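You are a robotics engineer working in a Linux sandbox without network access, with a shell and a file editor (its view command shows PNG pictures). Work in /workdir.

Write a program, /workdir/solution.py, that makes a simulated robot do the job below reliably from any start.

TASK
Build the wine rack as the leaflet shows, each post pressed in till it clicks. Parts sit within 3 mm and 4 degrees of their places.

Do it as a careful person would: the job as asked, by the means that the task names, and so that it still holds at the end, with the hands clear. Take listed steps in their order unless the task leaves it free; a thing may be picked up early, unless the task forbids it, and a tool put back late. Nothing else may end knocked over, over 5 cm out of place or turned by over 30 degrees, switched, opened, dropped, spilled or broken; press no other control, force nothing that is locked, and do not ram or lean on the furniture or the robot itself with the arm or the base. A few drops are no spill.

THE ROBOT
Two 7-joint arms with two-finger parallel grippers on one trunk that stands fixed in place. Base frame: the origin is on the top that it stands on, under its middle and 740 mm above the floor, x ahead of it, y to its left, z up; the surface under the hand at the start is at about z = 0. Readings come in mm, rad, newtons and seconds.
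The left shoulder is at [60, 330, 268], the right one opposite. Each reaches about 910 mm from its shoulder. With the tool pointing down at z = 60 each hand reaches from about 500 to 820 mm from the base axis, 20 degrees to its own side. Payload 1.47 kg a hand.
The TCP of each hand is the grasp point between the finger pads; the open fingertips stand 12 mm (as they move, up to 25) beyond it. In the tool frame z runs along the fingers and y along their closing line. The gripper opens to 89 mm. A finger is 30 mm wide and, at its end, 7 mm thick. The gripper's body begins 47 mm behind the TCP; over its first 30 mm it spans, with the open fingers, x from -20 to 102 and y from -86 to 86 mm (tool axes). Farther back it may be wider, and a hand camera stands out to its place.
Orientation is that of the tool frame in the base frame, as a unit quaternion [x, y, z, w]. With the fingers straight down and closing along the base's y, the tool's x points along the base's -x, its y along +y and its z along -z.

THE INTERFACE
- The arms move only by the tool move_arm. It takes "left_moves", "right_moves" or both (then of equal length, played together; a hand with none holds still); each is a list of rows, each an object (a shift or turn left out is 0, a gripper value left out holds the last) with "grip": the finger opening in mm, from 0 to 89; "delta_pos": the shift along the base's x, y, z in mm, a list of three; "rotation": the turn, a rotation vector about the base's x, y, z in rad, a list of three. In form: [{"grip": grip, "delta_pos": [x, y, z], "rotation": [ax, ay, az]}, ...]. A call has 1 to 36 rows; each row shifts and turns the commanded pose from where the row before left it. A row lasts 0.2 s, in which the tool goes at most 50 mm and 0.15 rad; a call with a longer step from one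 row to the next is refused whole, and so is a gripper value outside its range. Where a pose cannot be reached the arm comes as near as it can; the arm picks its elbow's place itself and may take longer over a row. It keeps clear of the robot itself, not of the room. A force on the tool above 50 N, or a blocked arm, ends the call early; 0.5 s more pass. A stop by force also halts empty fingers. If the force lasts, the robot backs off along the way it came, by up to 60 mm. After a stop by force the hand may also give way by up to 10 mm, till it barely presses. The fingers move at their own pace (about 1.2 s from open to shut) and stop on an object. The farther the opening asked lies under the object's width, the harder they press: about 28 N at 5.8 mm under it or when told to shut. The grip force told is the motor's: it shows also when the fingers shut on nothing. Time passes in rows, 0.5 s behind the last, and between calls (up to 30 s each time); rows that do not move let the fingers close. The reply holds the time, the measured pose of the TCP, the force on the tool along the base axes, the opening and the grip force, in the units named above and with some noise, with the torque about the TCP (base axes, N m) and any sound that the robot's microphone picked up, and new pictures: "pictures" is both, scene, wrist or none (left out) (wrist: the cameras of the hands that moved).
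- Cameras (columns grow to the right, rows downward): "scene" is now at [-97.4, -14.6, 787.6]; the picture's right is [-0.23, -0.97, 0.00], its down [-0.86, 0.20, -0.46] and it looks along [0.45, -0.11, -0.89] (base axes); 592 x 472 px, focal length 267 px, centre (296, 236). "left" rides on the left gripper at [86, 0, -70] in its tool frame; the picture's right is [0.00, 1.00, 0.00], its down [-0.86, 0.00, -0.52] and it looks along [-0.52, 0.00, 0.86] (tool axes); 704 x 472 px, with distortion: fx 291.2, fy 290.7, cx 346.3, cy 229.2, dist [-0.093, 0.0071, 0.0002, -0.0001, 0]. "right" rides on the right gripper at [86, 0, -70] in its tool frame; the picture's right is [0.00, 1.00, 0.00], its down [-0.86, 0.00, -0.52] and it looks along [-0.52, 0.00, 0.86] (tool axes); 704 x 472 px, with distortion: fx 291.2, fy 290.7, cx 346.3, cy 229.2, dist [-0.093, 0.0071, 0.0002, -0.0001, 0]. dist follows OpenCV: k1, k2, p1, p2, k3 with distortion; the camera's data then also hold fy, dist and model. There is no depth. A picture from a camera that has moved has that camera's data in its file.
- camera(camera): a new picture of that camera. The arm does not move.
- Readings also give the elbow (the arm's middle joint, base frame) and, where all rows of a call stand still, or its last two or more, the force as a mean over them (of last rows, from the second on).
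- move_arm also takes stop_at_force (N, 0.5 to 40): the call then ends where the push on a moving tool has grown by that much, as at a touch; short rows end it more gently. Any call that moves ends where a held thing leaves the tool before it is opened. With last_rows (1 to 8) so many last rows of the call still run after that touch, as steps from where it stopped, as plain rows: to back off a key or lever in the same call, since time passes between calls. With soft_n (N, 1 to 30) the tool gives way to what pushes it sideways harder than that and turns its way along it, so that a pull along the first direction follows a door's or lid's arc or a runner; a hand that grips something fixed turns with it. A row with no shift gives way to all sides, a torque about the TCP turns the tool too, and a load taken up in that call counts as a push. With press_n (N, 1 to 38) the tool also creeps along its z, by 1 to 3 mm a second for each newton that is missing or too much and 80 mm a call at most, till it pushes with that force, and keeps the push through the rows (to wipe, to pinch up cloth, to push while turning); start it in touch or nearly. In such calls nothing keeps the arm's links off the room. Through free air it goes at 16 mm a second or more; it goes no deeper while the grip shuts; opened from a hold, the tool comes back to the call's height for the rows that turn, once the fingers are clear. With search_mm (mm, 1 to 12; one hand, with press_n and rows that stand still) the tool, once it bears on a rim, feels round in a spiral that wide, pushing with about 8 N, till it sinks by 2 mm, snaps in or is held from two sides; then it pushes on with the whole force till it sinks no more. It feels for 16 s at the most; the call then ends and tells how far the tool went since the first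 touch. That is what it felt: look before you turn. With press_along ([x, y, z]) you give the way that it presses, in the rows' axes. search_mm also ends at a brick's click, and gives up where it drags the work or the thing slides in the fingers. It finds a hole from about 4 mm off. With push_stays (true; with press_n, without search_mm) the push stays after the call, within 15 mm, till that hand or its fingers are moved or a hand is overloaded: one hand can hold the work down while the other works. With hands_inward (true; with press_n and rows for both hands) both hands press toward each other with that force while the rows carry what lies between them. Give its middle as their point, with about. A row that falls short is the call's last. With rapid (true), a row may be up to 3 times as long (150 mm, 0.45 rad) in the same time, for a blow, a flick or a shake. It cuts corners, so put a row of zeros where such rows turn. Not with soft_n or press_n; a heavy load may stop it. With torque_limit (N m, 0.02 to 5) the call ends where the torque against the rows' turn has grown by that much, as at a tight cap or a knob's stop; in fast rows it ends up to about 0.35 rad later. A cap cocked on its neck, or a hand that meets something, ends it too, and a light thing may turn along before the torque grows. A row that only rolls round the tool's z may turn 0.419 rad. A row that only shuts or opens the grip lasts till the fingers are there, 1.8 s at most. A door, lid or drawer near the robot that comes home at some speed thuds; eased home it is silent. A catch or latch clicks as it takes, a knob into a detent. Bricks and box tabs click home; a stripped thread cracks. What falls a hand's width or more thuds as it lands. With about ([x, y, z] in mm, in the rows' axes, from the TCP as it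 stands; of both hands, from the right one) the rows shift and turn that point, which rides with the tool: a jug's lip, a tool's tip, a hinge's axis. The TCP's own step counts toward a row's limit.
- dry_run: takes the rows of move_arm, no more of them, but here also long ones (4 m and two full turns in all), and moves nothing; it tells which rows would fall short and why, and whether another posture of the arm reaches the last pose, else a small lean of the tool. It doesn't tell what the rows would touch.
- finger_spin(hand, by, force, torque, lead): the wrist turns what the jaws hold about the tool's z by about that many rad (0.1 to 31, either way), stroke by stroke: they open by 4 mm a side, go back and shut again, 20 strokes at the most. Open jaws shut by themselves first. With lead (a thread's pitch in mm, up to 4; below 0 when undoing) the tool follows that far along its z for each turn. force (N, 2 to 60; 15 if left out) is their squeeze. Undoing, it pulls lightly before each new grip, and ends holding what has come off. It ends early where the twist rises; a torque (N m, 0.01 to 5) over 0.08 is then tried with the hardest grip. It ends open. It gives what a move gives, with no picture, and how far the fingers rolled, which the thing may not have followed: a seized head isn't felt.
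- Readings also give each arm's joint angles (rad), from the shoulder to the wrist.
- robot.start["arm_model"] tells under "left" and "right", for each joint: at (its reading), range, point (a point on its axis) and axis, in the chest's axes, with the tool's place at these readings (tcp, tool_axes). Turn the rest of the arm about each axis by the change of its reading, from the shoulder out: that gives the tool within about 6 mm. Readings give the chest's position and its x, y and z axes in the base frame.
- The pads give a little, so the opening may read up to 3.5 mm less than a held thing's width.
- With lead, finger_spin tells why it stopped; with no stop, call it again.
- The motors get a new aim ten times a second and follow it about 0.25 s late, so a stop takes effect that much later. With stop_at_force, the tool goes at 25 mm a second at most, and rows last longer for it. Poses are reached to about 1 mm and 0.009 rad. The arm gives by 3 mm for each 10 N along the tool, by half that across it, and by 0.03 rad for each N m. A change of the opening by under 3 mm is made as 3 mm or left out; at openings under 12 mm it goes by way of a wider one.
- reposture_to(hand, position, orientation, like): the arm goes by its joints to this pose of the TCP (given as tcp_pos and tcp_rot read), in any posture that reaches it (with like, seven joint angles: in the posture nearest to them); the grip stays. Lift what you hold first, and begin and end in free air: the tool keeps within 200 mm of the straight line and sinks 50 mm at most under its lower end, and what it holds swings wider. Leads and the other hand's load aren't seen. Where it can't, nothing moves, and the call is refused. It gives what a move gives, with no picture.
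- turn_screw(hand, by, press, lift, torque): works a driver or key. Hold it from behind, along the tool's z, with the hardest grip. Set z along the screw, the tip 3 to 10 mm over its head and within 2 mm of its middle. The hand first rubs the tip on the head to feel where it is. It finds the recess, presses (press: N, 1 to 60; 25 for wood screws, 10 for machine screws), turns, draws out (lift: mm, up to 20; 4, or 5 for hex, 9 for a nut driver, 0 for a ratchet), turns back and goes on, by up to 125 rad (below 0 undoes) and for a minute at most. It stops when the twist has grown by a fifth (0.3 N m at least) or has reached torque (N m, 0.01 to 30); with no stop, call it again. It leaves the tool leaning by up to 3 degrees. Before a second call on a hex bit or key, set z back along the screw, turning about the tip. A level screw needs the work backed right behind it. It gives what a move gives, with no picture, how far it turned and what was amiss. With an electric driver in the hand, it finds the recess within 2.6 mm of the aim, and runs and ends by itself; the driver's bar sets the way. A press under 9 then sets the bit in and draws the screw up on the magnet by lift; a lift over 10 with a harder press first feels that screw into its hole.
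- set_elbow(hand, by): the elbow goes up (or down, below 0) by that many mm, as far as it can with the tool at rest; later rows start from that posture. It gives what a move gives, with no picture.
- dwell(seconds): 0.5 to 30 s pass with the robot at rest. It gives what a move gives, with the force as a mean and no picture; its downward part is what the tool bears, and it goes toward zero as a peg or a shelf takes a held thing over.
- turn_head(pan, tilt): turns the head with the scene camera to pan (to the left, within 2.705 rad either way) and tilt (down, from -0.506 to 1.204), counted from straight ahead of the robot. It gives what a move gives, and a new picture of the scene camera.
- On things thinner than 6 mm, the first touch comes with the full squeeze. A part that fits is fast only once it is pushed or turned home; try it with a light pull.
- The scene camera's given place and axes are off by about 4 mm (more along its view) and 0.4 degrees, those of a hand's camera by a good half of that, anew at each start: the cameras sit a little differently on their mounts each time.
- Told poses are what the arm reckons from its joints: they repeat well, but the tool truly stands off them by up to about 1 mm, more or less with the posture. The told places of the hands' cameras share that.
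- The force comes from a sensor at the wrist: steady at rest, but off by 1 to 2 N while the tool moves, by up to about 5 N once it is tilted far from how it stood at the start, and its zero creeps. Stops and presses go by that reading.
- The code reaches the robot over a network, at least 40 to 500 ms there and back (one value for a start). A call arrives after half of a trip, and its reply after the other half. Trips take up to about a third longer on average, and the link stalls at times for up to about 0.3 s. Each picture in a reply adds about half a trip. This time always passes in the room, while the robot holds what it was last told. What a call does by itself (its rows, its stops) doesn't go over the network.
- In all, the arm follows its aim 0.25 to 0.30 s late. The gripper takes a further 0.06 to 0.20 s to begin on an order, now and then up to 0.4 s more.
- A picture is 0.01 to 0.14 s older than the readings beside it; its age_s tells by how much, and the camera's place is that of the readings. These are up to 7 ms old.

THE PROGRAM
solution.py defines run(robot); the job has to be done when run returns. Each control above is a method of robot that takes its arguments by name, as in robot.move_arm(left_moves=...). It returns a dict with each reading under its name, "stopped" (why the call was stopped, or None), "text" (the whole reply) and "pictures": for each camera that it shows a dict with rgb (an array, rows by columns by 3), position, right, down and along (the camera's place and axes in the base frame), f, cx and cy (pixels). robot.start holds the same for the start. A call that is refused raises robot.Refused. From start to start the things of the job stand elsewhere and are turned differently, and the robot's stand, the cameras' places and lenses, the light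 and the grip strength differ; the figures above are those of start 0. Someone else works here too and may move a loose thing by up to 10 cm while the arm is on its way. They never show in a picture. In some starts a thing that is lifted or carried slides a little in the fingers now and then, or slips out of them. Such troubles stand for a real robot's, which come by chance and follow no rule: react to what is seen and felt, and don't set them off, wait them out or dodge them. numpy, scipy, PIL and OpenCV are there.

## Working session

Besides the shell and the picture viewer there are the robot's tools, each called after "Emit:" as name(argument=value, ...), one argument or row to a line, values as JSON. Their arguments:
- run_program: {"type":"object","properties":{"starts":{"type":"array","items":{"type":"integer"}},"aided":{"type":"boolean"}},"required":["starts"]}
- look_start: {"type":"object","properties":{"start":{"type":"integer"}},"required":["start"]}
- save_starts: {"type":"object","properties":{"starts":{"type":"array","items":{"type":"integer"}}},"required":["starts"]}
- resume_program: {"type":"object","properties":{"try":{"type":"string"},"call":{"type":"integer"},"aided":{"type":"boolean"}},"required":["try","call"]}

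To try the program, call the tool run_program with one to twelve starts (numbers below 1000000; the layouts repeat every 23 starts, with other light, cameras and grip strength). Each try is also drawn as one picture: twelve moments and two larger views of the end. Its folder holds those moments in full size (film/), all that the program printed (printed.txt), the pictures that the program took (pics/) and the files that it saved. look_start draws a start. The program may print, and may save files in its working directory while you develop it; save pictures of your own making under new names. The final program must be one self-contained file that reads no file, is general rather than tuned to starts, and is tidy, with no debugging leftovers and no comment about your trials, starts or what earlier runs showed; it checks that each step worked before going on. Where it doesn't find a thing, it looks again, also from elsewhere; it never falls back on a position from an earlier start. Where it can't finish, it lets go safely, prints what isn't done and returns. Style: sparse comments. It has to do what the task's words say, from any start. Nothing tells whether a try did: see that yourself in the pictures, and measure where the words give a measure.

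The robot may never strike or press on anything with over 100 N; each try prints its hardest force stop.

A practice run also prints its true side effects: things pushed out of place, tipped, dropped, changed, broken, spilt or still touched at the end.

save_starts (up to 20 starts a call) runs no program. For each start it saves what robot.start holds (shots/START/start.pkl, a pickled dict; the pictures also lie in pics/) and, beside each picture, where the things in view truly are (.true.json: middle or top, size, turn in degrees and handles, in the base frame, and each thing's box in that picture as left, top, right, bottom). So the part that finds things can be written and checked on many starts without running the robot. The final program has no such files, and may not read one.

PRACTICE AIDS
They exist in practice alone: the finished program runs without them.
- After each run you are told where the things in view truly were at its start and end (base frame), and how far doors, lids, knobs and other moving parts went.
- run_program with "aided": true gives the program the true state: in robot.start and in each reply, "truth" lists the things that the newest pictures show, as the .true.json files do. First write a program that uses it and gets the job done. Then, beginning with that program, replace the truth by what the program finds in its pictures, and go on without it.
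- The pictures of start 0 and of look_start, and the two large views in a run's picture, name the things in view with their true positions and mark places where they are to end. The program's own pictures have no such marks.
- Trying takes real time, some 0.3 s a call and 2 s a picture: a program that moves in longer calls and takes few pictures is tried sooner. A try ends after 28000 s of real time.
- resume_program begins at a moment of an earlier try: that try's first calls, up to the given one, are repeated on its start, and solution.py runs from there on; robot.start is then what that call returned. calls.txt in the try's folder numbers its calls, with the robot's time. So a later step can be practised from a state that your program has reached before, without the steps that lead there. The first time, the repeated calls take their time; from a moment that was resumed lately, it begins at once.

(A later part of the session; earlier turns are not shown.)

```bash
cd /workdir && cat src/e_arm.py src/f_rig.py
```

```text
from c_search import *  # DEV
from d_kin import *  # DEV


# ---------------------------------------------------------------- clearances

def extent(solids):
    return (np.abs(solids[..., 1:4, :]) * solids[..., 4, :, None]).sum(-2)


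def nearest_in(solids, points):
    """The nearest point of each box, or of each cylinder's axis."""
    half = solids[:, 4] * np.where(solids[:, 5, :1] > 0, EZ, 1)
    local = np.clip(times(solids[:, 1:4], points - solids[:, 0]), -half, half)
    return solids[:, 0] + (local[:, :, None] * solids[:, 1:4]).sum(1)


def gaps(a, b):
    """A lower bound on the distance of each pair of solids, below zero where they overlap."""
    on_b = nearest_in(b, nearest_in(a, nearest_in(b, a[:, 0])))
    crossed = np.cross(a[:, 1:4, None], b[:, None, 1:4]).reshape(-1, 9, 3)
    normals = np.concatenate([a[:, 1:4], b[:, 1:4], crossed, (on_b - nearest_in(a, on_b))[:, None]], 1)
    normals = unit(normals + 1e-6 * EZ)
    gap = np.abs(times(normals, b[:, 0] - a[:, 0]))
    for solids in (a, b):
        x, y, z = np.moveaxis(np.abs(normals @ np.swapaxes(solids[:, 1:4], 1, 2)) * solids[:, None, 4], -1, 0)
        gap -= z + np.where(solids[:, 5, :1] > 0, np.hypot(x, y), x + y)
    return gap.max(1)


def clearance(movers, others, cap=30.0):
    """The least gap, up to `cap`, from each set of movers (n, m, 6, 3) to the other solids."""
    apart = (np.abs(movers[:, :, None, 0] - others[..., None, :, 0, :])
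             - extent(movers)[:, :, None] - extent(others)[..., None, :, :])
    n, i, j = np.nonzero((apart < cap).all(-1))
    least = np.full(len(movers), float(cap))
    np.minimum.at(least, n, gaps(movers[n, i], others[j] if others.ndim == 3 else others[n, j]))
    return least


def slab_below(height):
    return span((-2000, 2000), (-2000, 2000), (-100, height))[None]


ALONG_Y = rotvec(EX * np.pi / 2)
POLE = np.array([box([0, 0, 45], [52, 52, 47], round_=True), span((-45, 58), (-28, 28), (0, 175)),
                 span((-35, 35), (-28, 28), (0, 700)), span((-150, 35), (-70, 70), (690, 860))])
LIMBS = [(0, span((-50, 50), (-92, 92), (-112, 0))), (0, box([0, 0, 0], [55, 55, 92], ALONG_Y, True)),
         (1, span((-48, 48), (-88, 88), (0, 140))), (1, box([0, 0, 190], [46, 46, 55], round_=True)),
         (2, span((-44, 55), (-85, 85), (215, 315))), (2, box([52, 0, 293], [50, 50, 100], ALONG_Y, True)),
         (3, span((-68, 30), (-90, 90), (285, 400))), (3, box([-25, 0, 455], [46, 46, 60], round_=True)),
         (4, span((-63, 8), (-72, 72), (515, 675))), (5, span((-142, 10), (-55, 55), (593, 680)))]


# ---------------------------------------------------------------- one arm

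JOINT_SWEEP = np.array([600, 650, 450, 550, 280, 300, 120])
REST = np.array([-0.8, -0.12, 0, 1.7, 0, 1.6])


def lineage(node):
    return [node[0]] + (lineage(node[1]) if node[1] else [])


class Arm:
    """An arm's state, its solids and its ways through free air."""

    def __init__(self, name, start):
        self.name, self.side = name, 1 if name == "left" else -1
        chest = frame(start["chest position"], np.array(start["chest axes"]).T)
        self.kin = Kinematics(start["arm_model"][name], chest)
        at_shoulder = frame(self.kin.shoulder)
        self.limbs = [(joint, placed(at_shoulder, solid[None])) for joint, solid in LIMBS]
        self.column = placed(at_shoulder, np.array([box([0, 0, -190], [65, 65, 80], round_=True),
                                                    span((-110, 0), (-30, 30), (-270, -200))]))
        self.lens = Lens()
        self.held, self.grasp, self.in_hand = None, None, np.eye(4)
        self.read(start)
        self.aim, self.landings = self.pose, 1
        self.shunned = np.zeros((0, 7))

    def read(self, reply):
        self.pose = frame(reply[self.name + "_tcp_pos"], Rotation.from_quat(reply[self.name + "_tcp_rot"]).as_matrix())
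        self.q = np.array(reply[self.name + "_joint angles"], float)
        self.force = np.array(reply[self.name + "_force"], float)
        self.opening = max(float(reply[self.name + "_gripper_width"]), 0.0)
        if self.held:
            self.held.pose = self.pose @ self.in_hand

    def take(self, part, grasp, in_hand=None):
        self.held, self.grasp, self.in_hand = part, grasp, inverse(grasp.pose) if in_hand is None else in_hand
        part.pose = self.pose @ self.in_hand

    def landed(self, goal):
        """Keeps track of the commanded pose, round which the tool lands with a little scatter."""
        shift, spin = gap_between(self.pose, goal)
        self.landings = self.landings + 1 if shift < 2 and spin < 0.02 else 1
        self.aim = twisted(goal, np.concatenate(step_between(goal, self.pose)) / min(self.landings, 6))

    def give(self, force):
        """The twist by which the arm yields to a force on the tool."""
        J = self.kin.jacobian(self.q)[1]
        return 0.115 * J @ J[:3].T @ force / np.repeat([1, 300], 3) + np.r_[0.26 * force, 0, 0, 0]

    def shun(self, posture):
        self.shunned = np.vstack([self.shunned, posture])

    def rest(self):
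        return np.append(REST, self.q[6].clip(-2.5, 2.5))

    def is_parked(self):
        return gap_between(self.pose, self.kin.forward(self.rest()))[0] < 30

    def hand(self, opening=None):
        """The gripper's solids in the tool frame, with those of what it holds first."""
        load = placed(self.in_hand, self.held.shape.solids) if self.held else NO_SOLIDS
        return np.concatenate([load, gripper_solids(self.opening if opening is None else opening)])

    def solids_at(self, postures, hand):
        links = self.kin.links(postures)
        limbs = np.concatenate([placed(links[:, joint], solid) for joint, solid in self.limbs], 1)
        return limbs, placed(links[:, 6] @ self.kin.tool, hand)

    def solids(self, posture=None, hand=None):
        limbs, hand = self.solids_at((self.q if posture is None else posture)[None], self.hand() if hand is None else hand)
        return np.concatenate([self.column, limbs[0], hand[0]])

    def own_room(self, limbs, hand, cap=30.0):
        far = np.concatenate([limbs[:, 8:], hand], 1)
        return np.min([clearance(far, self.column, cap + 9) - 9, clearance(far, limbs[:, :4], cap + 9) - 9,
                       clearance(hand[:, :-1], limbs[:, 4:9], cap) + 10], 0)

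    def room(self, postures, hand, groups, cap=30.0):
        """Each posture's gaps to each group of obstacles and to the arm itself."""
        limbs, hand = self.solids_at(postures, hand)
        movers = np.concatenate([limbs[:, 2:], hand], 1)
        return np.stack([clearance(movers, group, cap) for group in groups] + [self.own_room(limbs, hand, cap)], 1)

    def berth(self, parked=False):
        """The space round this arm that the other one has to keep out of."""
        solids = self.solids(self.rest(), NO_SOLIDS) if parked else self.solids()
        return np.concatenate([grown(solids[:2], 8), grown(solids[[2, 4]], [20, 60, 25]), grown(solids[5:10], 25), grown(solids[10:], 8)])

    def awkwardness(self, postures):
        """Low for postures with the elbow up, the wrist unfolded and every joint far from its ends."""
        elbow = self.kin.links(postures)[..., 3, :, :] @ np.append(self.kin.points[3], 1)
        return (6 * np.maximum(0.45 - self.kin.slack(postures), 0) + np.maximum(500 - elbow[..., 2], 0) / 150
                + 2 * np.maximum(0.35 - postures[..., 5], 0) + 4 * np.maximum(0.75 - postures[..., 3], 0)
                + 0.25 * np.abs(postures[..., [2, 4]]).sum(-1))

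    def stance(self, poses, hand, obstacles, near=None):
        """The best posture at the first pose from which the arm can follow the others, and its cost."""
        postures = self.kin.postures(poses[-1])
        postures = postures[self.kin.slack(postures) > 0.12]
        if not len(postures):
            return None, np.inf
        travel = np.abs(postures - (self.q if near is None else near))
        cost = self.awkwardness(postures) + 0.25 * travel.max(1) + 0.05 * travel.sum(1)
        order = np.argsort(cost)
        for batch in (order[:12], order[12:200:4]):
            if not len(batch):
                break
            paths = self.kin.follow(postures[batch], poses[::-1])
            good = (self.kin.slack(np.nan_to_num(paths, nan=9.0)) > 0.12).all(1)
            paths, batch = paths[good], batch[good]
            if not len(batch):
                continue
            ends = paths[:, [0, -1]].reshape(-1, 7)
            limbs, at_hand = self.solids_at(ends, hand)
            room = np.minimum(clearance(limbs[:, 2:], obstacles, 40), self.own_room(limbs, at_hand, 40)).reshape(-1, 2).min(1)
            agility = np.linalg.svd(self.kin.jacobian(paths)[1], compute_uv=False).min((1, 2))
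            total = (cost[batch] + self.awkwardness(paths[:, -1]) - self.awkwardness(paths[:, 0]) / 2
                     + 30 * np.maximum(0.18 - agility, 0)
                     + np.where(room > 6, (40 - room) / 20, np.inf)
                     + 3 * (np.abs(paths[:, -1, None] - self.shunned).max(-1) < 0.4).sum(1))
            if np.isfinite(total.min()):
                return paths[total.argmin(), -1], total.min()
        return None, np.inf

    def route(self, goal, groups, random, direct=True):
        """Postures joined by straight lines in joint space that lead to the goal through free air."""
        hand, ends = self.hand(), np.array([self.q, goal])
        tight = np.minimum(self.room(ends, hand, groups) - 3, 18)

        def advance(a, b):
            """How far the line from a toward b is free."""
            line = np.linspace(a, b, 2 + int(np.abs(b - a) @ JOINT_SWEEP / 25))
            away = np.abs(line[:, None] - ends) @ JOINT_SWEEP
            need = np.minimum((tight + 0.03 * np.maximum(away[..., None] - 60, 0)).min(1), 18)
            for k in range(1, len(line), 16):
                blocked = (self.room(line[k:k + 16], hand, groups, 20) < need[k:k + 16]).any(1)
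                if blocked.any():
                    return line[max(k + blocked.argmax() - 2, 0)]
            return b

        def grow(tree, toward):
            parent = min(tree, key=lambda node: np.abs(node[0] - toward) @ JOINT_SWEEP)
            reached = advance(parent[0], toward)
            if reached is toward or np.abs(reached - parent[0]) @ JOINT_SWEEP > 70:
                tree.append((reached, parent))
                return reached
            return None

        if direct and advance(self.q, goal) is goal:
            return [goal]
        trees = [[(end, None)] for end in ends]
        for attempt, via in enumerate(self.detours(ends, random, direct)):
            reached = grow(trees[attempt % 2], via) if np.isfinite(via).all() else None
            if reached is not None and grow(trees[1 - attempt % 2], reached) is reached:
                path = lineage(trees[0][-1])[::-1] + lineage(trees[1][-1])[1:]
                way, at = [], 0
                while at < len(path) - 1:
                    at = next(k for k in range(len(path) - 1, at, -1) if k == at + 1
                              or (at or k < len(path) - 1) and advance(path[at], path[k]) is path[k])
                    way.append(path[at])
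                return way
        return None

    def detours(self, ends, random, plain):
        """Postures to try on the way, for each end in turn: first straight above it, then ever wilder ones."""
        poses = self.kin.forward(ends)
        ceiling = max(poses[:, 2, 3].max() + 60, 450)
        for lift in (80, 160, 260) if plain else ():
            for end, pose in zip(ends, poses):
                heights = np.linspace(0, min(lift, ceiling - pose[2, 3]), 8)
                via = self.kin.follow(end, [shifted(pose, height * EZ) for height in heights])[-1]
                yield via.clip(self.kin.low + 0.08, self.kin.high - 0.08)
        for attempt in range(900):
            via = np.average(ends, 0, random.random(2) + 1e-6) + (0.08 + attempt / 600) * random.normal(size=7)
            via = via.clip(self.kin.low + 0.15, self.kin.high - 0.15)
            if self.kin.forward(via)[2, 3] < ceiling + attempt / 5:
                yield via

    def stride(self, goal):
        """The farthest posture toward the goal that the robot will go to along the straight joint line."""
        for share in (1, 0.5, 0.33, 0.2, 0.1):
            line = np.linspace(self.q, self.q + share * (goal - self.q), 13)
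            points = self.kin.forward(line)[:, :3, 3]
            off = np.linalg.norm(points - np.linspace(points[0], points[-1], 13), axis=1).max()
            if off < 130 and points[:, 2].min() > points[[0, -1], 2].min() - 30 and np.abs(line[-1] - self.q).max() < 2.6:
                break
        return line[-1]


from e_arm import *  # DEV


# ---------------------------------------------------------------- the robot and what it knows of the table

class Setback(Exception):
    """A step did not go as planned."""


FLOOR = 45.0
UNSURVEYED = np.array([span((530, 1200), (-900, 900), (0, 420)), slab_below(150)[0]])


class Rig:
    def __init__(self, robot):
        self.robot = robot
        self.arms = [Arm(name, robot.start) for name in HANDS]
        self.parts, self.scenery = [], UNSURVEYED
        self.random = np.random.default_rng(0)
        self.sounds, self.lost, self.clues = [], [], []
        self.rack_in_doubt = self.fell_short = False

    def lose(self, part):
        if part in self.parts:
            self.parts.remove(part)
            self.lost.append(part)
            self.clues.append(part.position)

    def other(self, arm):
        return self.arms[arm is self.arms[0]]

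    def busy_arm(self):
        return next((arm for arm in self.arms if arm.held), None)

    def solids(self, without=()):
        """The solids of all parts that no hand holds."""
        skip = [*without, *(arm.held for arm in self.arms)]
        return np.concatenate([NO_SOLIDS] + [part.solids for part in self.parts if part not in skip])

    def obstacles(self, arm, without=(), parked=False):
        return np.concatenate([self.solids(without), self.scenery, POLE, slab_below(0), self.other(arm).berth(parked)])

    def call(self, control, **arguments):
        reply = getattr(self.robot, control)(**arguments)
        trace(control, arguments, reply)  # DEV
        self.text = [l for l in reply["text"].split("\n") if not l.startswith(("left_", "right_", "chest", "head", "clock", "left joints", "right joints"))]  # DEV
        self.listen(reply)
        self.fell_short = "out of reach" in reply["text"]
        for arm in self.arms:
            arm.read(reply)
            if reply["stopped"] or self.fell_short or "press_n" in arguments:
                arm.aim, arm.landings = arm.pose, 1
        for arm in self.arms:
            if arm.held and arm.opening < 14:
                part, arm.held, self.rack_in_doubt = arm.held, None, True
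                self.lose(part)
                raise Setback(f"the {part.kind} slipped out of the {arm.name} hand")
        if reply["stopped"] and (control == "reposture_to" or "blocked" in reply["stopped"]):
            self.rack_in_doubt = True
            raise Setback("an arm met something on its way")
        return reply

    def listen(self, reply):
        self.sounds += [line[6:].strip() for line in reply["text"].splitlines() if line.startswith("heard:")]

    def rows(self, arm, rows, **options):
        return self.call("move_arm", **{arm.name + "_moves": rows}, **options)

    def move(self, arm, goal, pace=40.0, **options):
        """A straight move of the tool at `pace` mm a row; tells whether a touch stopped it."""
        shift, spin = step_between(arm.aim, goal)
        count = min(math.ceil(max(np.linalg.norm(shift) / pace, np.linalg.norm(spin) / 0.12, 1)), 36)
        arm.aim = goal
        reply = self.rows(arm, [{"delta_pos": (shift / count).tolist(), "rotation": (spin / count).tolist()}] * count, **options)
        if not reply["stopped"] and not self.fell_short and np.linalg.norm(arm.force) < 7:
            arm.landed(goal)
        return bool(reply["stopped"])

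    def reach(self, arm, goal, pace=25.0, within=1.0):
        """A straight move through free air that has to arrive."""
        for _ in range(4):
            if self.move(arm, goal, pace) or self.fell_short:
                arm.shun(arm.q)
                raise Setback(f"the {arm.name} arm was held up")
            shift, spin = gap_between(arm.pose, goal)
            if shift < within and spin < within / 80:
                return
        if gap_between(arm.pose, goal)[0] > within + 2:
            raise Setback(f"the {arm.name} arm fell short")

    def grip(self, arm, opening):
        self.rows(arm, [{"grip": float(opening)}])

    def swing(self, arm, via):
        """Follows one straight line in joint space; tells whether the robot kept to it."""
        while True:
            step = arm.stride(via)
            pose = arm.kin.forward(step)
            try:
                self.call("reposture_to", hand=arm.name, position=pose[:3, 3].tolist(), like=step.tolist(),
                          orientation=Rotation.from_matrix(pose[:3, :3]).as_quat().tolist())
            except self.robot.Refused as refusal:
                report("   REFUSED", show(pose), step, arm.q, refusal)  # DEV
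                return False
            arm.landings = 2
            arm.landed(pose)
            if np.abs(arm.q - step).max() > 0.3:
                return False
            if np.allclose(step, via):
                return True

    def travel(self, arm, posture):
        """Takes the arm by its joints to the posture, around everything that is known."""
        groups = [np.concatenate([self.solids(), self.scenery, POLE, slab_below(0)]), self.other(arm).berth(), slab_below(FLOOR)]
        for attempt in range(6):
            way = arm.route(posture, groups, self.random, direct=attempt in (0, 1))
            if way is None:
                break
            if all(self.swing(arm, via) for via in way):
                return
            if gap_between(arm.pose, arm.kin.forward(posture))[0] < 5 and np.abs(arm.q - posture).max() < 0.6:
                return
        arm.shun(posture)
        raise Setback(f"the {arm.name} arm found no free way")

    def go_to(self, arm, poses):
        """Travels to the handiest of these tool poses; tells whether any was in reach."""
        obstacles, hand = self.obstacles(arm), arm.hand()
        poses = np.array(poses)
        poses = poses[clearance(placed(poses, hand), obstacles) > 15]
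        stances = [arm.stance([pose], hand, obstacles) for pose in poses]
        posture, cost = min(stances, key=lambda stance: stance[1], default=(None, np.inf))
        if posture is not None:
            self.travel(arm, posture)
        return posture is not None

    def park(self, arm):
        if not arm.is_parked():
            self.travel(arm, arm.rest())

    def look(self, arm):
        reply = self.robot.camera(camera=arm.name)
        self.listen(reply)
        picture = reply["pictures"][arm.name]
        view = View(picture, arm.lens, arm.pose, arm.opening)
        view.blockers = np.concatenate([arm.solids()[:11], self.other(arm).solids(), POLE])
        keep_picture(self, arm, picture, view)  # DEV
        return view
```

```bash
cd /workdir && cat src/g_lookout.py src/h_plan.py
```

```text
from f_rig import *  # DEV


# ---------------------------------------------------------------- keeping track of the parts

STOCK = {"base": 1, "holder": 2, "neck rail": 3, "bottle rail": 3, "top bar": 2, "post": 8}
STATIONS = [(330, 150, -90, 0.3), (240, 110, 180, 0.3), (470, 200, 180, 0.45),
            (430, 540, -150, 0.45), (300, 660, -90, 0.4), (130, 600, 180, 0.35)]
MORE_STATIONS = [(420, 60, 0, 0.3), (400, 340, 90, 0.3), (250, 560, 0, 0.3), (0, 620, -90, 0.3), (130, 130, -135, 0.2)]
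LIKELY, CERTAIN = 0.5, 0.65


def camera_at(eye, yaw, lean):
    pose = tool_down(eye, yaw, lean)
    return shifted(pose, -pose[:3, :3] @ [86, 0, -70])


def learn_whites(views):
    for lens in {view.lens for view in views}:
        colours = np.concatenate([view.table_colours() for view in views if view.lens is lens])
        for tolerance in (0.15, 0.05, 0.02):
            tone = tones(colours, np.median(colours, 0))
            colours = colours[(np.abs(tone[:, 1:]) < tolerance).all(1)]
        lens.white = np.median(colours, 0)


def stocked_holder(pose, views):
    """A holder and its posts, the way round in which the views show them."""
    ways = [[Part("holder", way)] + [Part("post", way @ frame([x, 0, 42])) for x in HOLDER_SOCKETS]
            for way in (pose, pose @ frame([0, 56, 0]) @ turn(EZ, np.pi))]
    return max(ways, key=lambda parts: sum(tint(post.shape, post.pose, views, NO_SOLIDS) for post in parts[1:]))


class Lookout(Rig):
    def __init__(self, robot):
        super().__init__(robot)
        self.rack, self.table = {}, ANYWHERE

    def loose(self):
        taken = [*self.rack.values(), *(arm.held for arm in self.arms)]
        return [part for part in self.parts if part not in taken and part.kind != "holder"]

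    def on_rack(self, part):
        local = apply(inverse(self.rack[0].pose), part.position)
        return local[2] > 8 and (np.abs(local[:2]) < SHAPES["base"].half[:2]).all()

    def missing(self):
        return [kind for kind, count in STOCK.items() for _ in range(count - sum(p.kind == kind for p in self.parts))]

    def screens(self, *parts):
        """What may hide these parts from a camera."""
        return np.concatenate([NO_SOLIDS] + [grown(part.solids, -0.5) for part in self.parts if part not in parts])

    def tour(self, stations):
        views = []
        for arm in (arm for arm in self.arms if not arm.held):
            self.park(self.other(arm))
            self.grip(arm, 89)
            for x, y, yaw, lean in stations:
                for height in (400, 520):
                    if self.go_to(arm, [camera_at([x, arm.side * y, height], arm.side * math.radians(yaw), lean)]):
                        views.append(self.look(arm))
                        break
        return views

    def views_round(self, spot):
        views = []
        for arm in sorted(self.arms, key=lambda arm: -arm.side * spot[1]):
            if arm.held or len(views) > 2:
                continue
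            self.park(self.other(arm))
            self.grip(arm, 89)
            for bearing in np.arange(4) * np.pi / 2:
                poses = [camera_at([spot[0] - reach * math.cos(yaw), spot[1] - reach * math.sin(yaw), height], yaw, lean)
                         for yaw in bearing + np.array([-0.4, 0, 0.4])
                         for reach, height, lean in ((140, 340, -0.1), (120, 470, 0.1))]
                if self.go_to(arm, poses):
                    views.append(self.look(arm))
        return views

    def survey(self):
        for arm in self.arms:
            self.move(arm, tool_down([min(arm.pose[0, 3], 400), arm.pose[1, 3], 330], 0))
        self.take_stock(self.tour(STATIONS))
        self.search()

    def take_stock(self, views):
        learn_whites(views)
        ground = Cloud(views, [-150, -950, 0], [950, 950, 0])
        self.table = find_table(ground)
        leaflet = find_leaflet(ground, self.table, self.random)
        self.scenery = np.concatenate([leaflet, span((self.table[1, 0], 1500), (-1500, 1500), (0, 330))[None]])
        cloud = Cloud(views, [*self.table[0], 10], [*self.table[1], 25], leaflet, self.table)
        self.parts, axes = [], {}
        for kind in self.missing()[:-STOCK["post"]]:
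            axis = locate(kind, cloud, self.random)
            if axis is None:
                continue
            fit, _ = identify(kind, axis, views, self.screens())
            if kind == "holder":
                self.parts += stocked_holder(fit.pose, views)
            else:
                self.parts.append(Part(kind, fit.pose, fit.prior))
                axes[self.parts[-1]] = axis
        calibrate(self.parts, views, self.screens)
        for part in list(self.parts):
            if part in axes:
                fit, score = identify(part.kind, axes[part], views, self.screens(part))
            else:
                near = best_views(views, part.pose, self.screens(part))
                fit = Fit(part.shape, part.pose, near, self.screens(part))
                score = credit(part.shape, fit, near, self.screens(part))
            part.pose, part.prior = fit.pose, fit.prior
            part.score = score  # DEV
            if score < CERTAIN and part.kind != "holder":
                self.lose(part)
        calibrate(self.parts, views, self.screens)
        self.rack = {0: part for part in self.parts if part.kind == "base"}

    def search(self):
        """Looks for what is missing: where it was last known to be, then all over the table."""
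        if self.rack and self.rack_in_doubt:
            self.search_round(self.rack[0].position)
        while self.missing() and self.clues:
            self.search_round(self.clues.pop(0))
        self.clues = []
        if self.missing():
            self.review(self.tour(STATIONS + MORE_STATIONS), *self.table, 85)

    def search_round(self, spot):
        low, high = np.maximum(spot[:2] - 240, self.table[0]), np.minimum(spot[:2] + 240, self.table[1])
        self.review(self.views_round(spot), low, high, 80 + max([30] + [part.position[2] for part in self.rack.values()]))

    def review(self, views, low, high, top):
        """Checks the known parts between two corners, and takes in what else lies there."""
        if not views:
            return
        if self.rack:
            self.rack_in_doubt = not (self.follow_rack(best_views(views, self.rack[0].pose, NO_SOLIDS)) or self.find_rack(views))
        for part in self.loose():
            if (part.position[:2] > low).all() and (part.position[:2] < high).all() and not self.confirm(part, views):
                self.lose(part)
        known = np.concatenate([self.solids(), self.scenery[:-1]])
        cloud = Cloud(views, [*low, 5], [*high, top], known, self.table)
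        for kind in self.missing():
            for _ in range(4):
                axis = locate(kind, cloud, self.random, leaning=True)
                if axis is None:
                    break
                fit, score = identify(kind, axis, views, self.screens(), leaning=True)
                if score > LIKELY and clearance(placed(fit.pose, SHAPES[kind].solids)[None], self.solids())[0] > -6:
                    self.take_in(kind, fit)
                    break

    def take_in(self, kind, fit):
        """Adds a part that has turned up, as the nearest lost one of its kind if there is one."""
        part = min((part for part in self.lost if part.kind == kind),
                   key=lambda part: gap_between(part.pose, fit.pose)[0], default=Part(kind, fit.pose))
        part.pose, part.prior = fit.pose, fit.prior
        self.lost = [other for other in self.lost if other is not part]
        self.parts.append(part)
        if kind == "base":
            self.rack = {0: part}

    def confirm(self, part, views):
        """Refines a loose part's pose; False if the views ought to show it and don't."""
        screens = self.screens(part)
        views = best_views(views, part.pose, screens)
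        fit = Fit(part.shape, part.pose, views, screens, part.prior)
        if fit.seen < 40:
            return True
        if fit.support < 0.75:
            fit = fit_sliding(part.shape, part.pose, views, screens, part.prior)
        score = credit(part.shape, fit, views, screens)
        report("    confirm", part.kind, show(fit.pose), fit.pose[:3, 3] - part.position, fit.support, score, fit.seen)  # DEV
        if score > LIKELY:
            shift, spin = step_between(part.pose, fit.pose)
            roll = part.pose[:3, 2] * (part.pose[:3, 2] @ spin) * (part.kind == "post")
            part.pose = twisted(part.pose, np.r_[shift, spin - roll])
        return score > LIKELY

    def follow_rack(self, views, start=None):
        """Moves what is built, as one piece, to where the views show it; False if they don't."""
        origin, built = self.rack[0].pose, list(self.rack.values())
        shape = joined([part.shape for part in built], [inverse(origin) @ part.pose for part in built])
        fit = Fit(shape, origin if start is None else start, views, self.screens(*built), ON_TABLE, (4.0, 2.0, 1.0))
        if fit.support < CERTAIN:
            wider = Fit(shape, origin if start is None else start, views, self.screens(*built), ON_TABLE, (14.0, *WIDE_REACH))
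            fit = max(fit, wider, key=lambda fit: fit.support)
        report("    rack", fit.pose[:3, 3] - origin[:3, 3], np.degrees(heading(inverse(origin) @ fit.pose)), fit.support, fit.seen)  # DEV
        if fit.seen < 40:
            return start is None
        if fit.support > LIKELY:
            for part in built + [part for part in self.loose() if self.on_rack(part)]:
                part.pose = fit.pose @ inverse(origin) @ part.pose
        return fit.support > LIKELY

    def find_rack(self, views):
        """Finds the rack again after it was shifted."""
        origin = self.rack[0].pose
        cloud = Cloud(views, [*(origin[:2, 3] - 280), 15], [*(origin[:2, 3] + 280), 15], NO_SOLIDS, self.table)
        axis = locate("base", cloud, self.random)
        if axis is None:
            return False
        way = resting_poses("base", axis)[0]
        way = way if way[:3, 0] @ origin[:3, 0] > 0 else way @ turn(EZ, np.pi)
        return any(self.follow_rack(views, way @ frame([x, y, 0])) for x in (0, -18, 18) for y in (0, -18, 18))
from g_lookout import *  # DEV


# ---------------------------------------------------------------- choosing parts, hands and grasps

HOVER = 110.0
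DOWNWARD = turn(EY, np.pi)
Grasp = collections.namedtuple("Grasp", "pose width cost")
Hold = collections.namedtuple("Hold", "arm grasp tool opening posture cost")


@functools.cache
def symmetries(kind):
    count = 12 if kind == "post" else 2
    return np.array([turn(EZ, 2 * np.pi * k / count) for k in range(count)])


@functools.cache
def grasps(kind):
    """Tool poses in the part's frame, but for its symmetries, the handiest first."""
    found = []
    if kind == "post":
        for (height, extra), pitch in itertools.product(((20, 0), (8, 1), (-20, 2)), range(-180, 180, 15)):
            for back in (0, 19) if 25 < abs(pitch) < 155 else (0,):
                pose = frame(height * EZ) @ turn(EY, math.radians(pitch)) @ DOWNWARD @ frame(-back * EZ)
                found.append(Grasp(pose, WIDTH, extra + abs(pitch) / 9 + (pitch > 0) / 4 + back / 40))
    else:
        height, middle = (18.0, 7) if kind == "top bar" else (RAIL_HEIGHT, 0)
        alongs = (0, 25, -25, 45, -45) if kind == "top bar" else (0, 25, -25, 55, -55, 90, -90)
        for along, roll, pitch in itertools.product(alongs, range(4), (0, 15, -15, 30, -30, 45, -45, 60, -60)):
            width, depth = (height, WIDTH) if roll % 2 else (WIDTH, height)
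            for short in (-3, 6, 11) if kind == "top bar" else (6, 13):
                angle = math.radians(pitch)
                centre = depth / 2 - short - 25 * math.cos(angle) - 15 * abs(math.sin(angle))
                pose = (frame([along, 0, middle]) @ turn(EX, roll * np.pi / 2) @ frame(-centre * EZ)
                        @ turn(EY, angle) @ DOWNWARD)
                found.append(Grasp(pose, width, (along / 40) ** 2 + abs(pitch) / 15 + short / 8 + 0.5))
    own = SHAPES[kind].solids
    return sorted((grasp for grasp in found if clearance(placed(grasp.pose, gripper_solids(grasp.width + 3))[None], own)[0] > 0.5),
                  key=lambda grasp: grasp.cost)


def way_out(tool):
    """Upward as far as that goes without a finger crossing the part."""
    return unit(EZ - tool[..., :3, 1] * tool[..., 2, 1, None])


def closing_hand(width, opening):
    return np.concatenate([gripper_solids(opening), gripper_solids(width)[:6]])


def elbow_room(tools, hand, obstacles):
    """The least gap round the hand on its way down to each of these poses."""
    room, out = np.full(len(tools), 10.0), way_out(tools)
    for height in (0, 25, 55, HOVER):
        open_ = room > 0
        moved = tools[open_]
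        moved[:, :3, 3] += height * out[open_]
        room[open_] = np.minimum(room[open_], clearance(placed(moved, hand), obstacles, 10))
    return room


class Planner(Lookout):
    def __init__(self, robot):
        super().__init__(robot)
        self.grudges = collections.Counter()

    def hold(self, arm, kind, pose, grasp, without=(), tilt=0.65):
        """The cheapest way for this hand to be at this grasp of a part in this pose, if there is one."""
        tools = pose @ symmetries(kind) @ grasp.pose
        tools = tools[(tools[:, 2, 2] < 0.1) & (np.abs(tools[:, 2, 1]) < tilt)]
        if not len(tools):
            return None
        obstacles = self.obstacles(arm, without, parked=True)
        costs, openings = np.full(len(tools), np.inf), np.zeros(len(tools))
        for spare in (22, 13, 7):
            todo = costs > (22 - spare) / 10
            room = elbow_room(tools[todo], closing_hand(grasp.width, grasp.width + spare), obstacles)
            cost = np.full(len(tools), np.inf)
            cost[todo] = np.where(room > 2.5, (10 - room) / 6 + (22 - spare) / 10, np.inf)
            openings[cost < costs], costs = grasp.width + spare, np.minimum(cost, costs)
        holds = []
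        for tool, opening, cost in zip(tools, openings, costs):
            if np.isfinite(cost):
                path = [shifted(tool, height * way_out(tool)) for height in np.linspace(HOVER, 0, 4)]
                posture, effort = arm.stance(path, gripper_solids(opening), obstacles)
                if posture is not None:
                    holds.append(Hold(arm, grasp, tool, opening, posture, cost + effort))
        return min(holds, key=lambda hold: hold.cost, default=None)

    def seat_hold(self, arm, kind, seat, grasp, without=()):
        return self.hold(arm, kind, seat, grasp, without, tilt=0.12)

    def preference(self, part, arm):
        """Parts that hem in a rail come first."""
        rails = [rail.solids for rail in self.loose() if rail.kind in RAILS and rail is not part]
        hems = 70 - clearance(part.solids[None], np.concatenate([NO_SOLIDS, *rails]), 70)[0]
        return self.grudges[part, arm] - hems / 15 + 1.5 * (not self.other(arm).is_parked())

    def turn_of(self, part):
        """What lies on the rack is taken first; of each kind of rail the outermost is kept for the top."""
        middle = np.mean([other.first_seen[1] for other in self.parts])
        peers = [other for other in self.parts if other.kind == part.kind]
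        outermost = max(peers, key=lambda other: (other.catches is False, abs(other.first_seen[1] - middle)))
        return self.grudges[part] // 3 + (part.kind in RAILS and part is outermost) - 3 * self.on_rack(part)

    def plan_fetch(self, parts, seat):
        """One of these parts and a hold on it from which it can be seated, directly or by way of the other hand."""
        for _, group in itertools.groupby(sorted(parts, key=self.turn_of), self.turn_of):
            group = list(group)
            liking = {(part, arm): self.preference(part, arm) for part in group for arm in self.arms}
            choice = self.plan_direct(group[0].kind, seat, group, liking) or self.plan_relay(group[0].kind, seat, group, liking)
            if choice:
                return choice
        return None

    def plan_direct(self, kind, seat, parts, liking):
        best, least = None, np.inf
        for grasp, arm in itertools.product(grasps(kind), self.arms):
            takers = [part for part in parts if grasp.cost + liking[part, arm] + 3 < least]
            put = takers and self.seat_hold(arm, kind, seat, grasp, parts)
            for part in takers if put else ():
                cost = grasp.cost + liking[part, arm] + put.cost + self.grudges[part, arm, id(grasp)]
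                take = cost + 1.5 < least and self.hold(arm, kind, part.pose, grasp, [part])
                if take and cost + take.cost < least:
                    best, least = (part, take), cost + take.cost
        return best

    def plan_relay(self, kind, seat, parts, liking):
        takes = []
        for grasp in grasps(kind):
            off_middle = abs(grasp.pose[:3, 3] @ (EZ if kind == "post" else EX))
            for part, arm in liking if off_middle > 15 and len(takes) < 12 else ():
                take = self.hold(arm, kind, part.pose, grasp, [part])
                if take:
                    takes.append((take.cost + grasp.cost / 2 + liking[part, arm] + self.grudges[part, arm, id(grasp)], part, take))
        for _, part, take in sorted(takes, key=lambda option: option[0]):
            if self.plan_meeting(take.arm, part, take.grasp, seat):
                return part, take
        return None

    def plan_meeting(self, giver, part, given, seat):
        """Holds in mid-air for both hands, the taker's being one from which the part can be seated."""
        taker, kind, tries = self.other(giver), part.kind, 0
        giving = np.concatenate([placed(given.pose @ frame(-back * EZ), closing_hand(given.width, given.width + 22))
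                                 for back in (0, 30)])
        for grasp in grasps(kind):
            poses = symmetries(kind) @ grasp.pose
            hand = closing_hand(grasp.width, grasp.width + 22)
            room = np.min([clearance(placed(poses @ frame(-back * EZ), hand), giving, 12) for back in (0, 30, 70)], 0)
            if room.max() < 6 or not self.seat_hold(taker, kind, seat, grasp, [part]):
                continue
            for pose in poses[room >= 6][np.argsort(-room[room >= 6])[:3]]:
                meeting = self.meeting_place(giver, part, given, Grasp(pose, grasp.width, grasp.cost))
                if meeting:
                    return meeting
            tries += 1
            if tries > 5:
                break
        return None

    def meeting_place(self, giver, part, given, taken):
        arms, both = (giver, self.other(giver)), (given, taken)
        turns = Rotation.random(600, random_state=self.random).as_matrix()
        fit = sum((turns @ grasp.pose[:3, 2]) @ [0.2, -arm.side, -0.5] for arm, grasp in zip(arms, both))
        spots = lattice([280, 380, 470], np.arange(-280, 281, 70), [200, 290, 400])
        near_rack = np.maximum(330 - np.linalg.norm((spots - self.rack[0].position)[:, :2], axis=1), 0)
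        spot_costs = near_rack / 60 + spots[:, 2] / 150 + np.abs(spots[:, 1]) / 250
        options = sorted((spot_cost - 2 * fit[k], tuple(spot), k) for spot, spot_cost in zip(spots, spot_costs)
                         for k in np.argsort(-fit)[:10])
        obstacles = [np.concatenate([self.obstacles(arm, [part], parked=True), slab_below(FLOOR + 30)]) for arm in arms]
        meetings = []
        for cost, spot, k in options[:300]:
            pose, holds = frame(spot, turns[k]), []
            for arm, grasp, around in zip(arms, both, obstacles):
                path = pose @ grasp.pose @ np.array([frame(-back * EZ) for back in (70, 35, 0)])
                hand = gripper_solids(grasp.width + 22)
                if clearance(np.concatenate([placed(path, hand), placed(np.array([pose] * 3), part.shape.solids)], 1), around).min() < 25:
                    break
                posture, effort = arm.stance(path, hand, around)
                if posture is None:
                    break
                holds.append(Hold(arm, grasp, path[-1], grasp.width + 22, posture, effort))
            if len(holds) == 2 and clearance(giver.solids(holds[0].posture)[None, :12], arms[1].solids(holds[1].posture))[0] >= 30:
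                meetings.append((cost + holds[0].cost + holds[1].cost, holds))
            if len(meetings) == 8:
                break
        return min(meetings, key=lambda meeting: meeting[0])[1] if meetings else None
```

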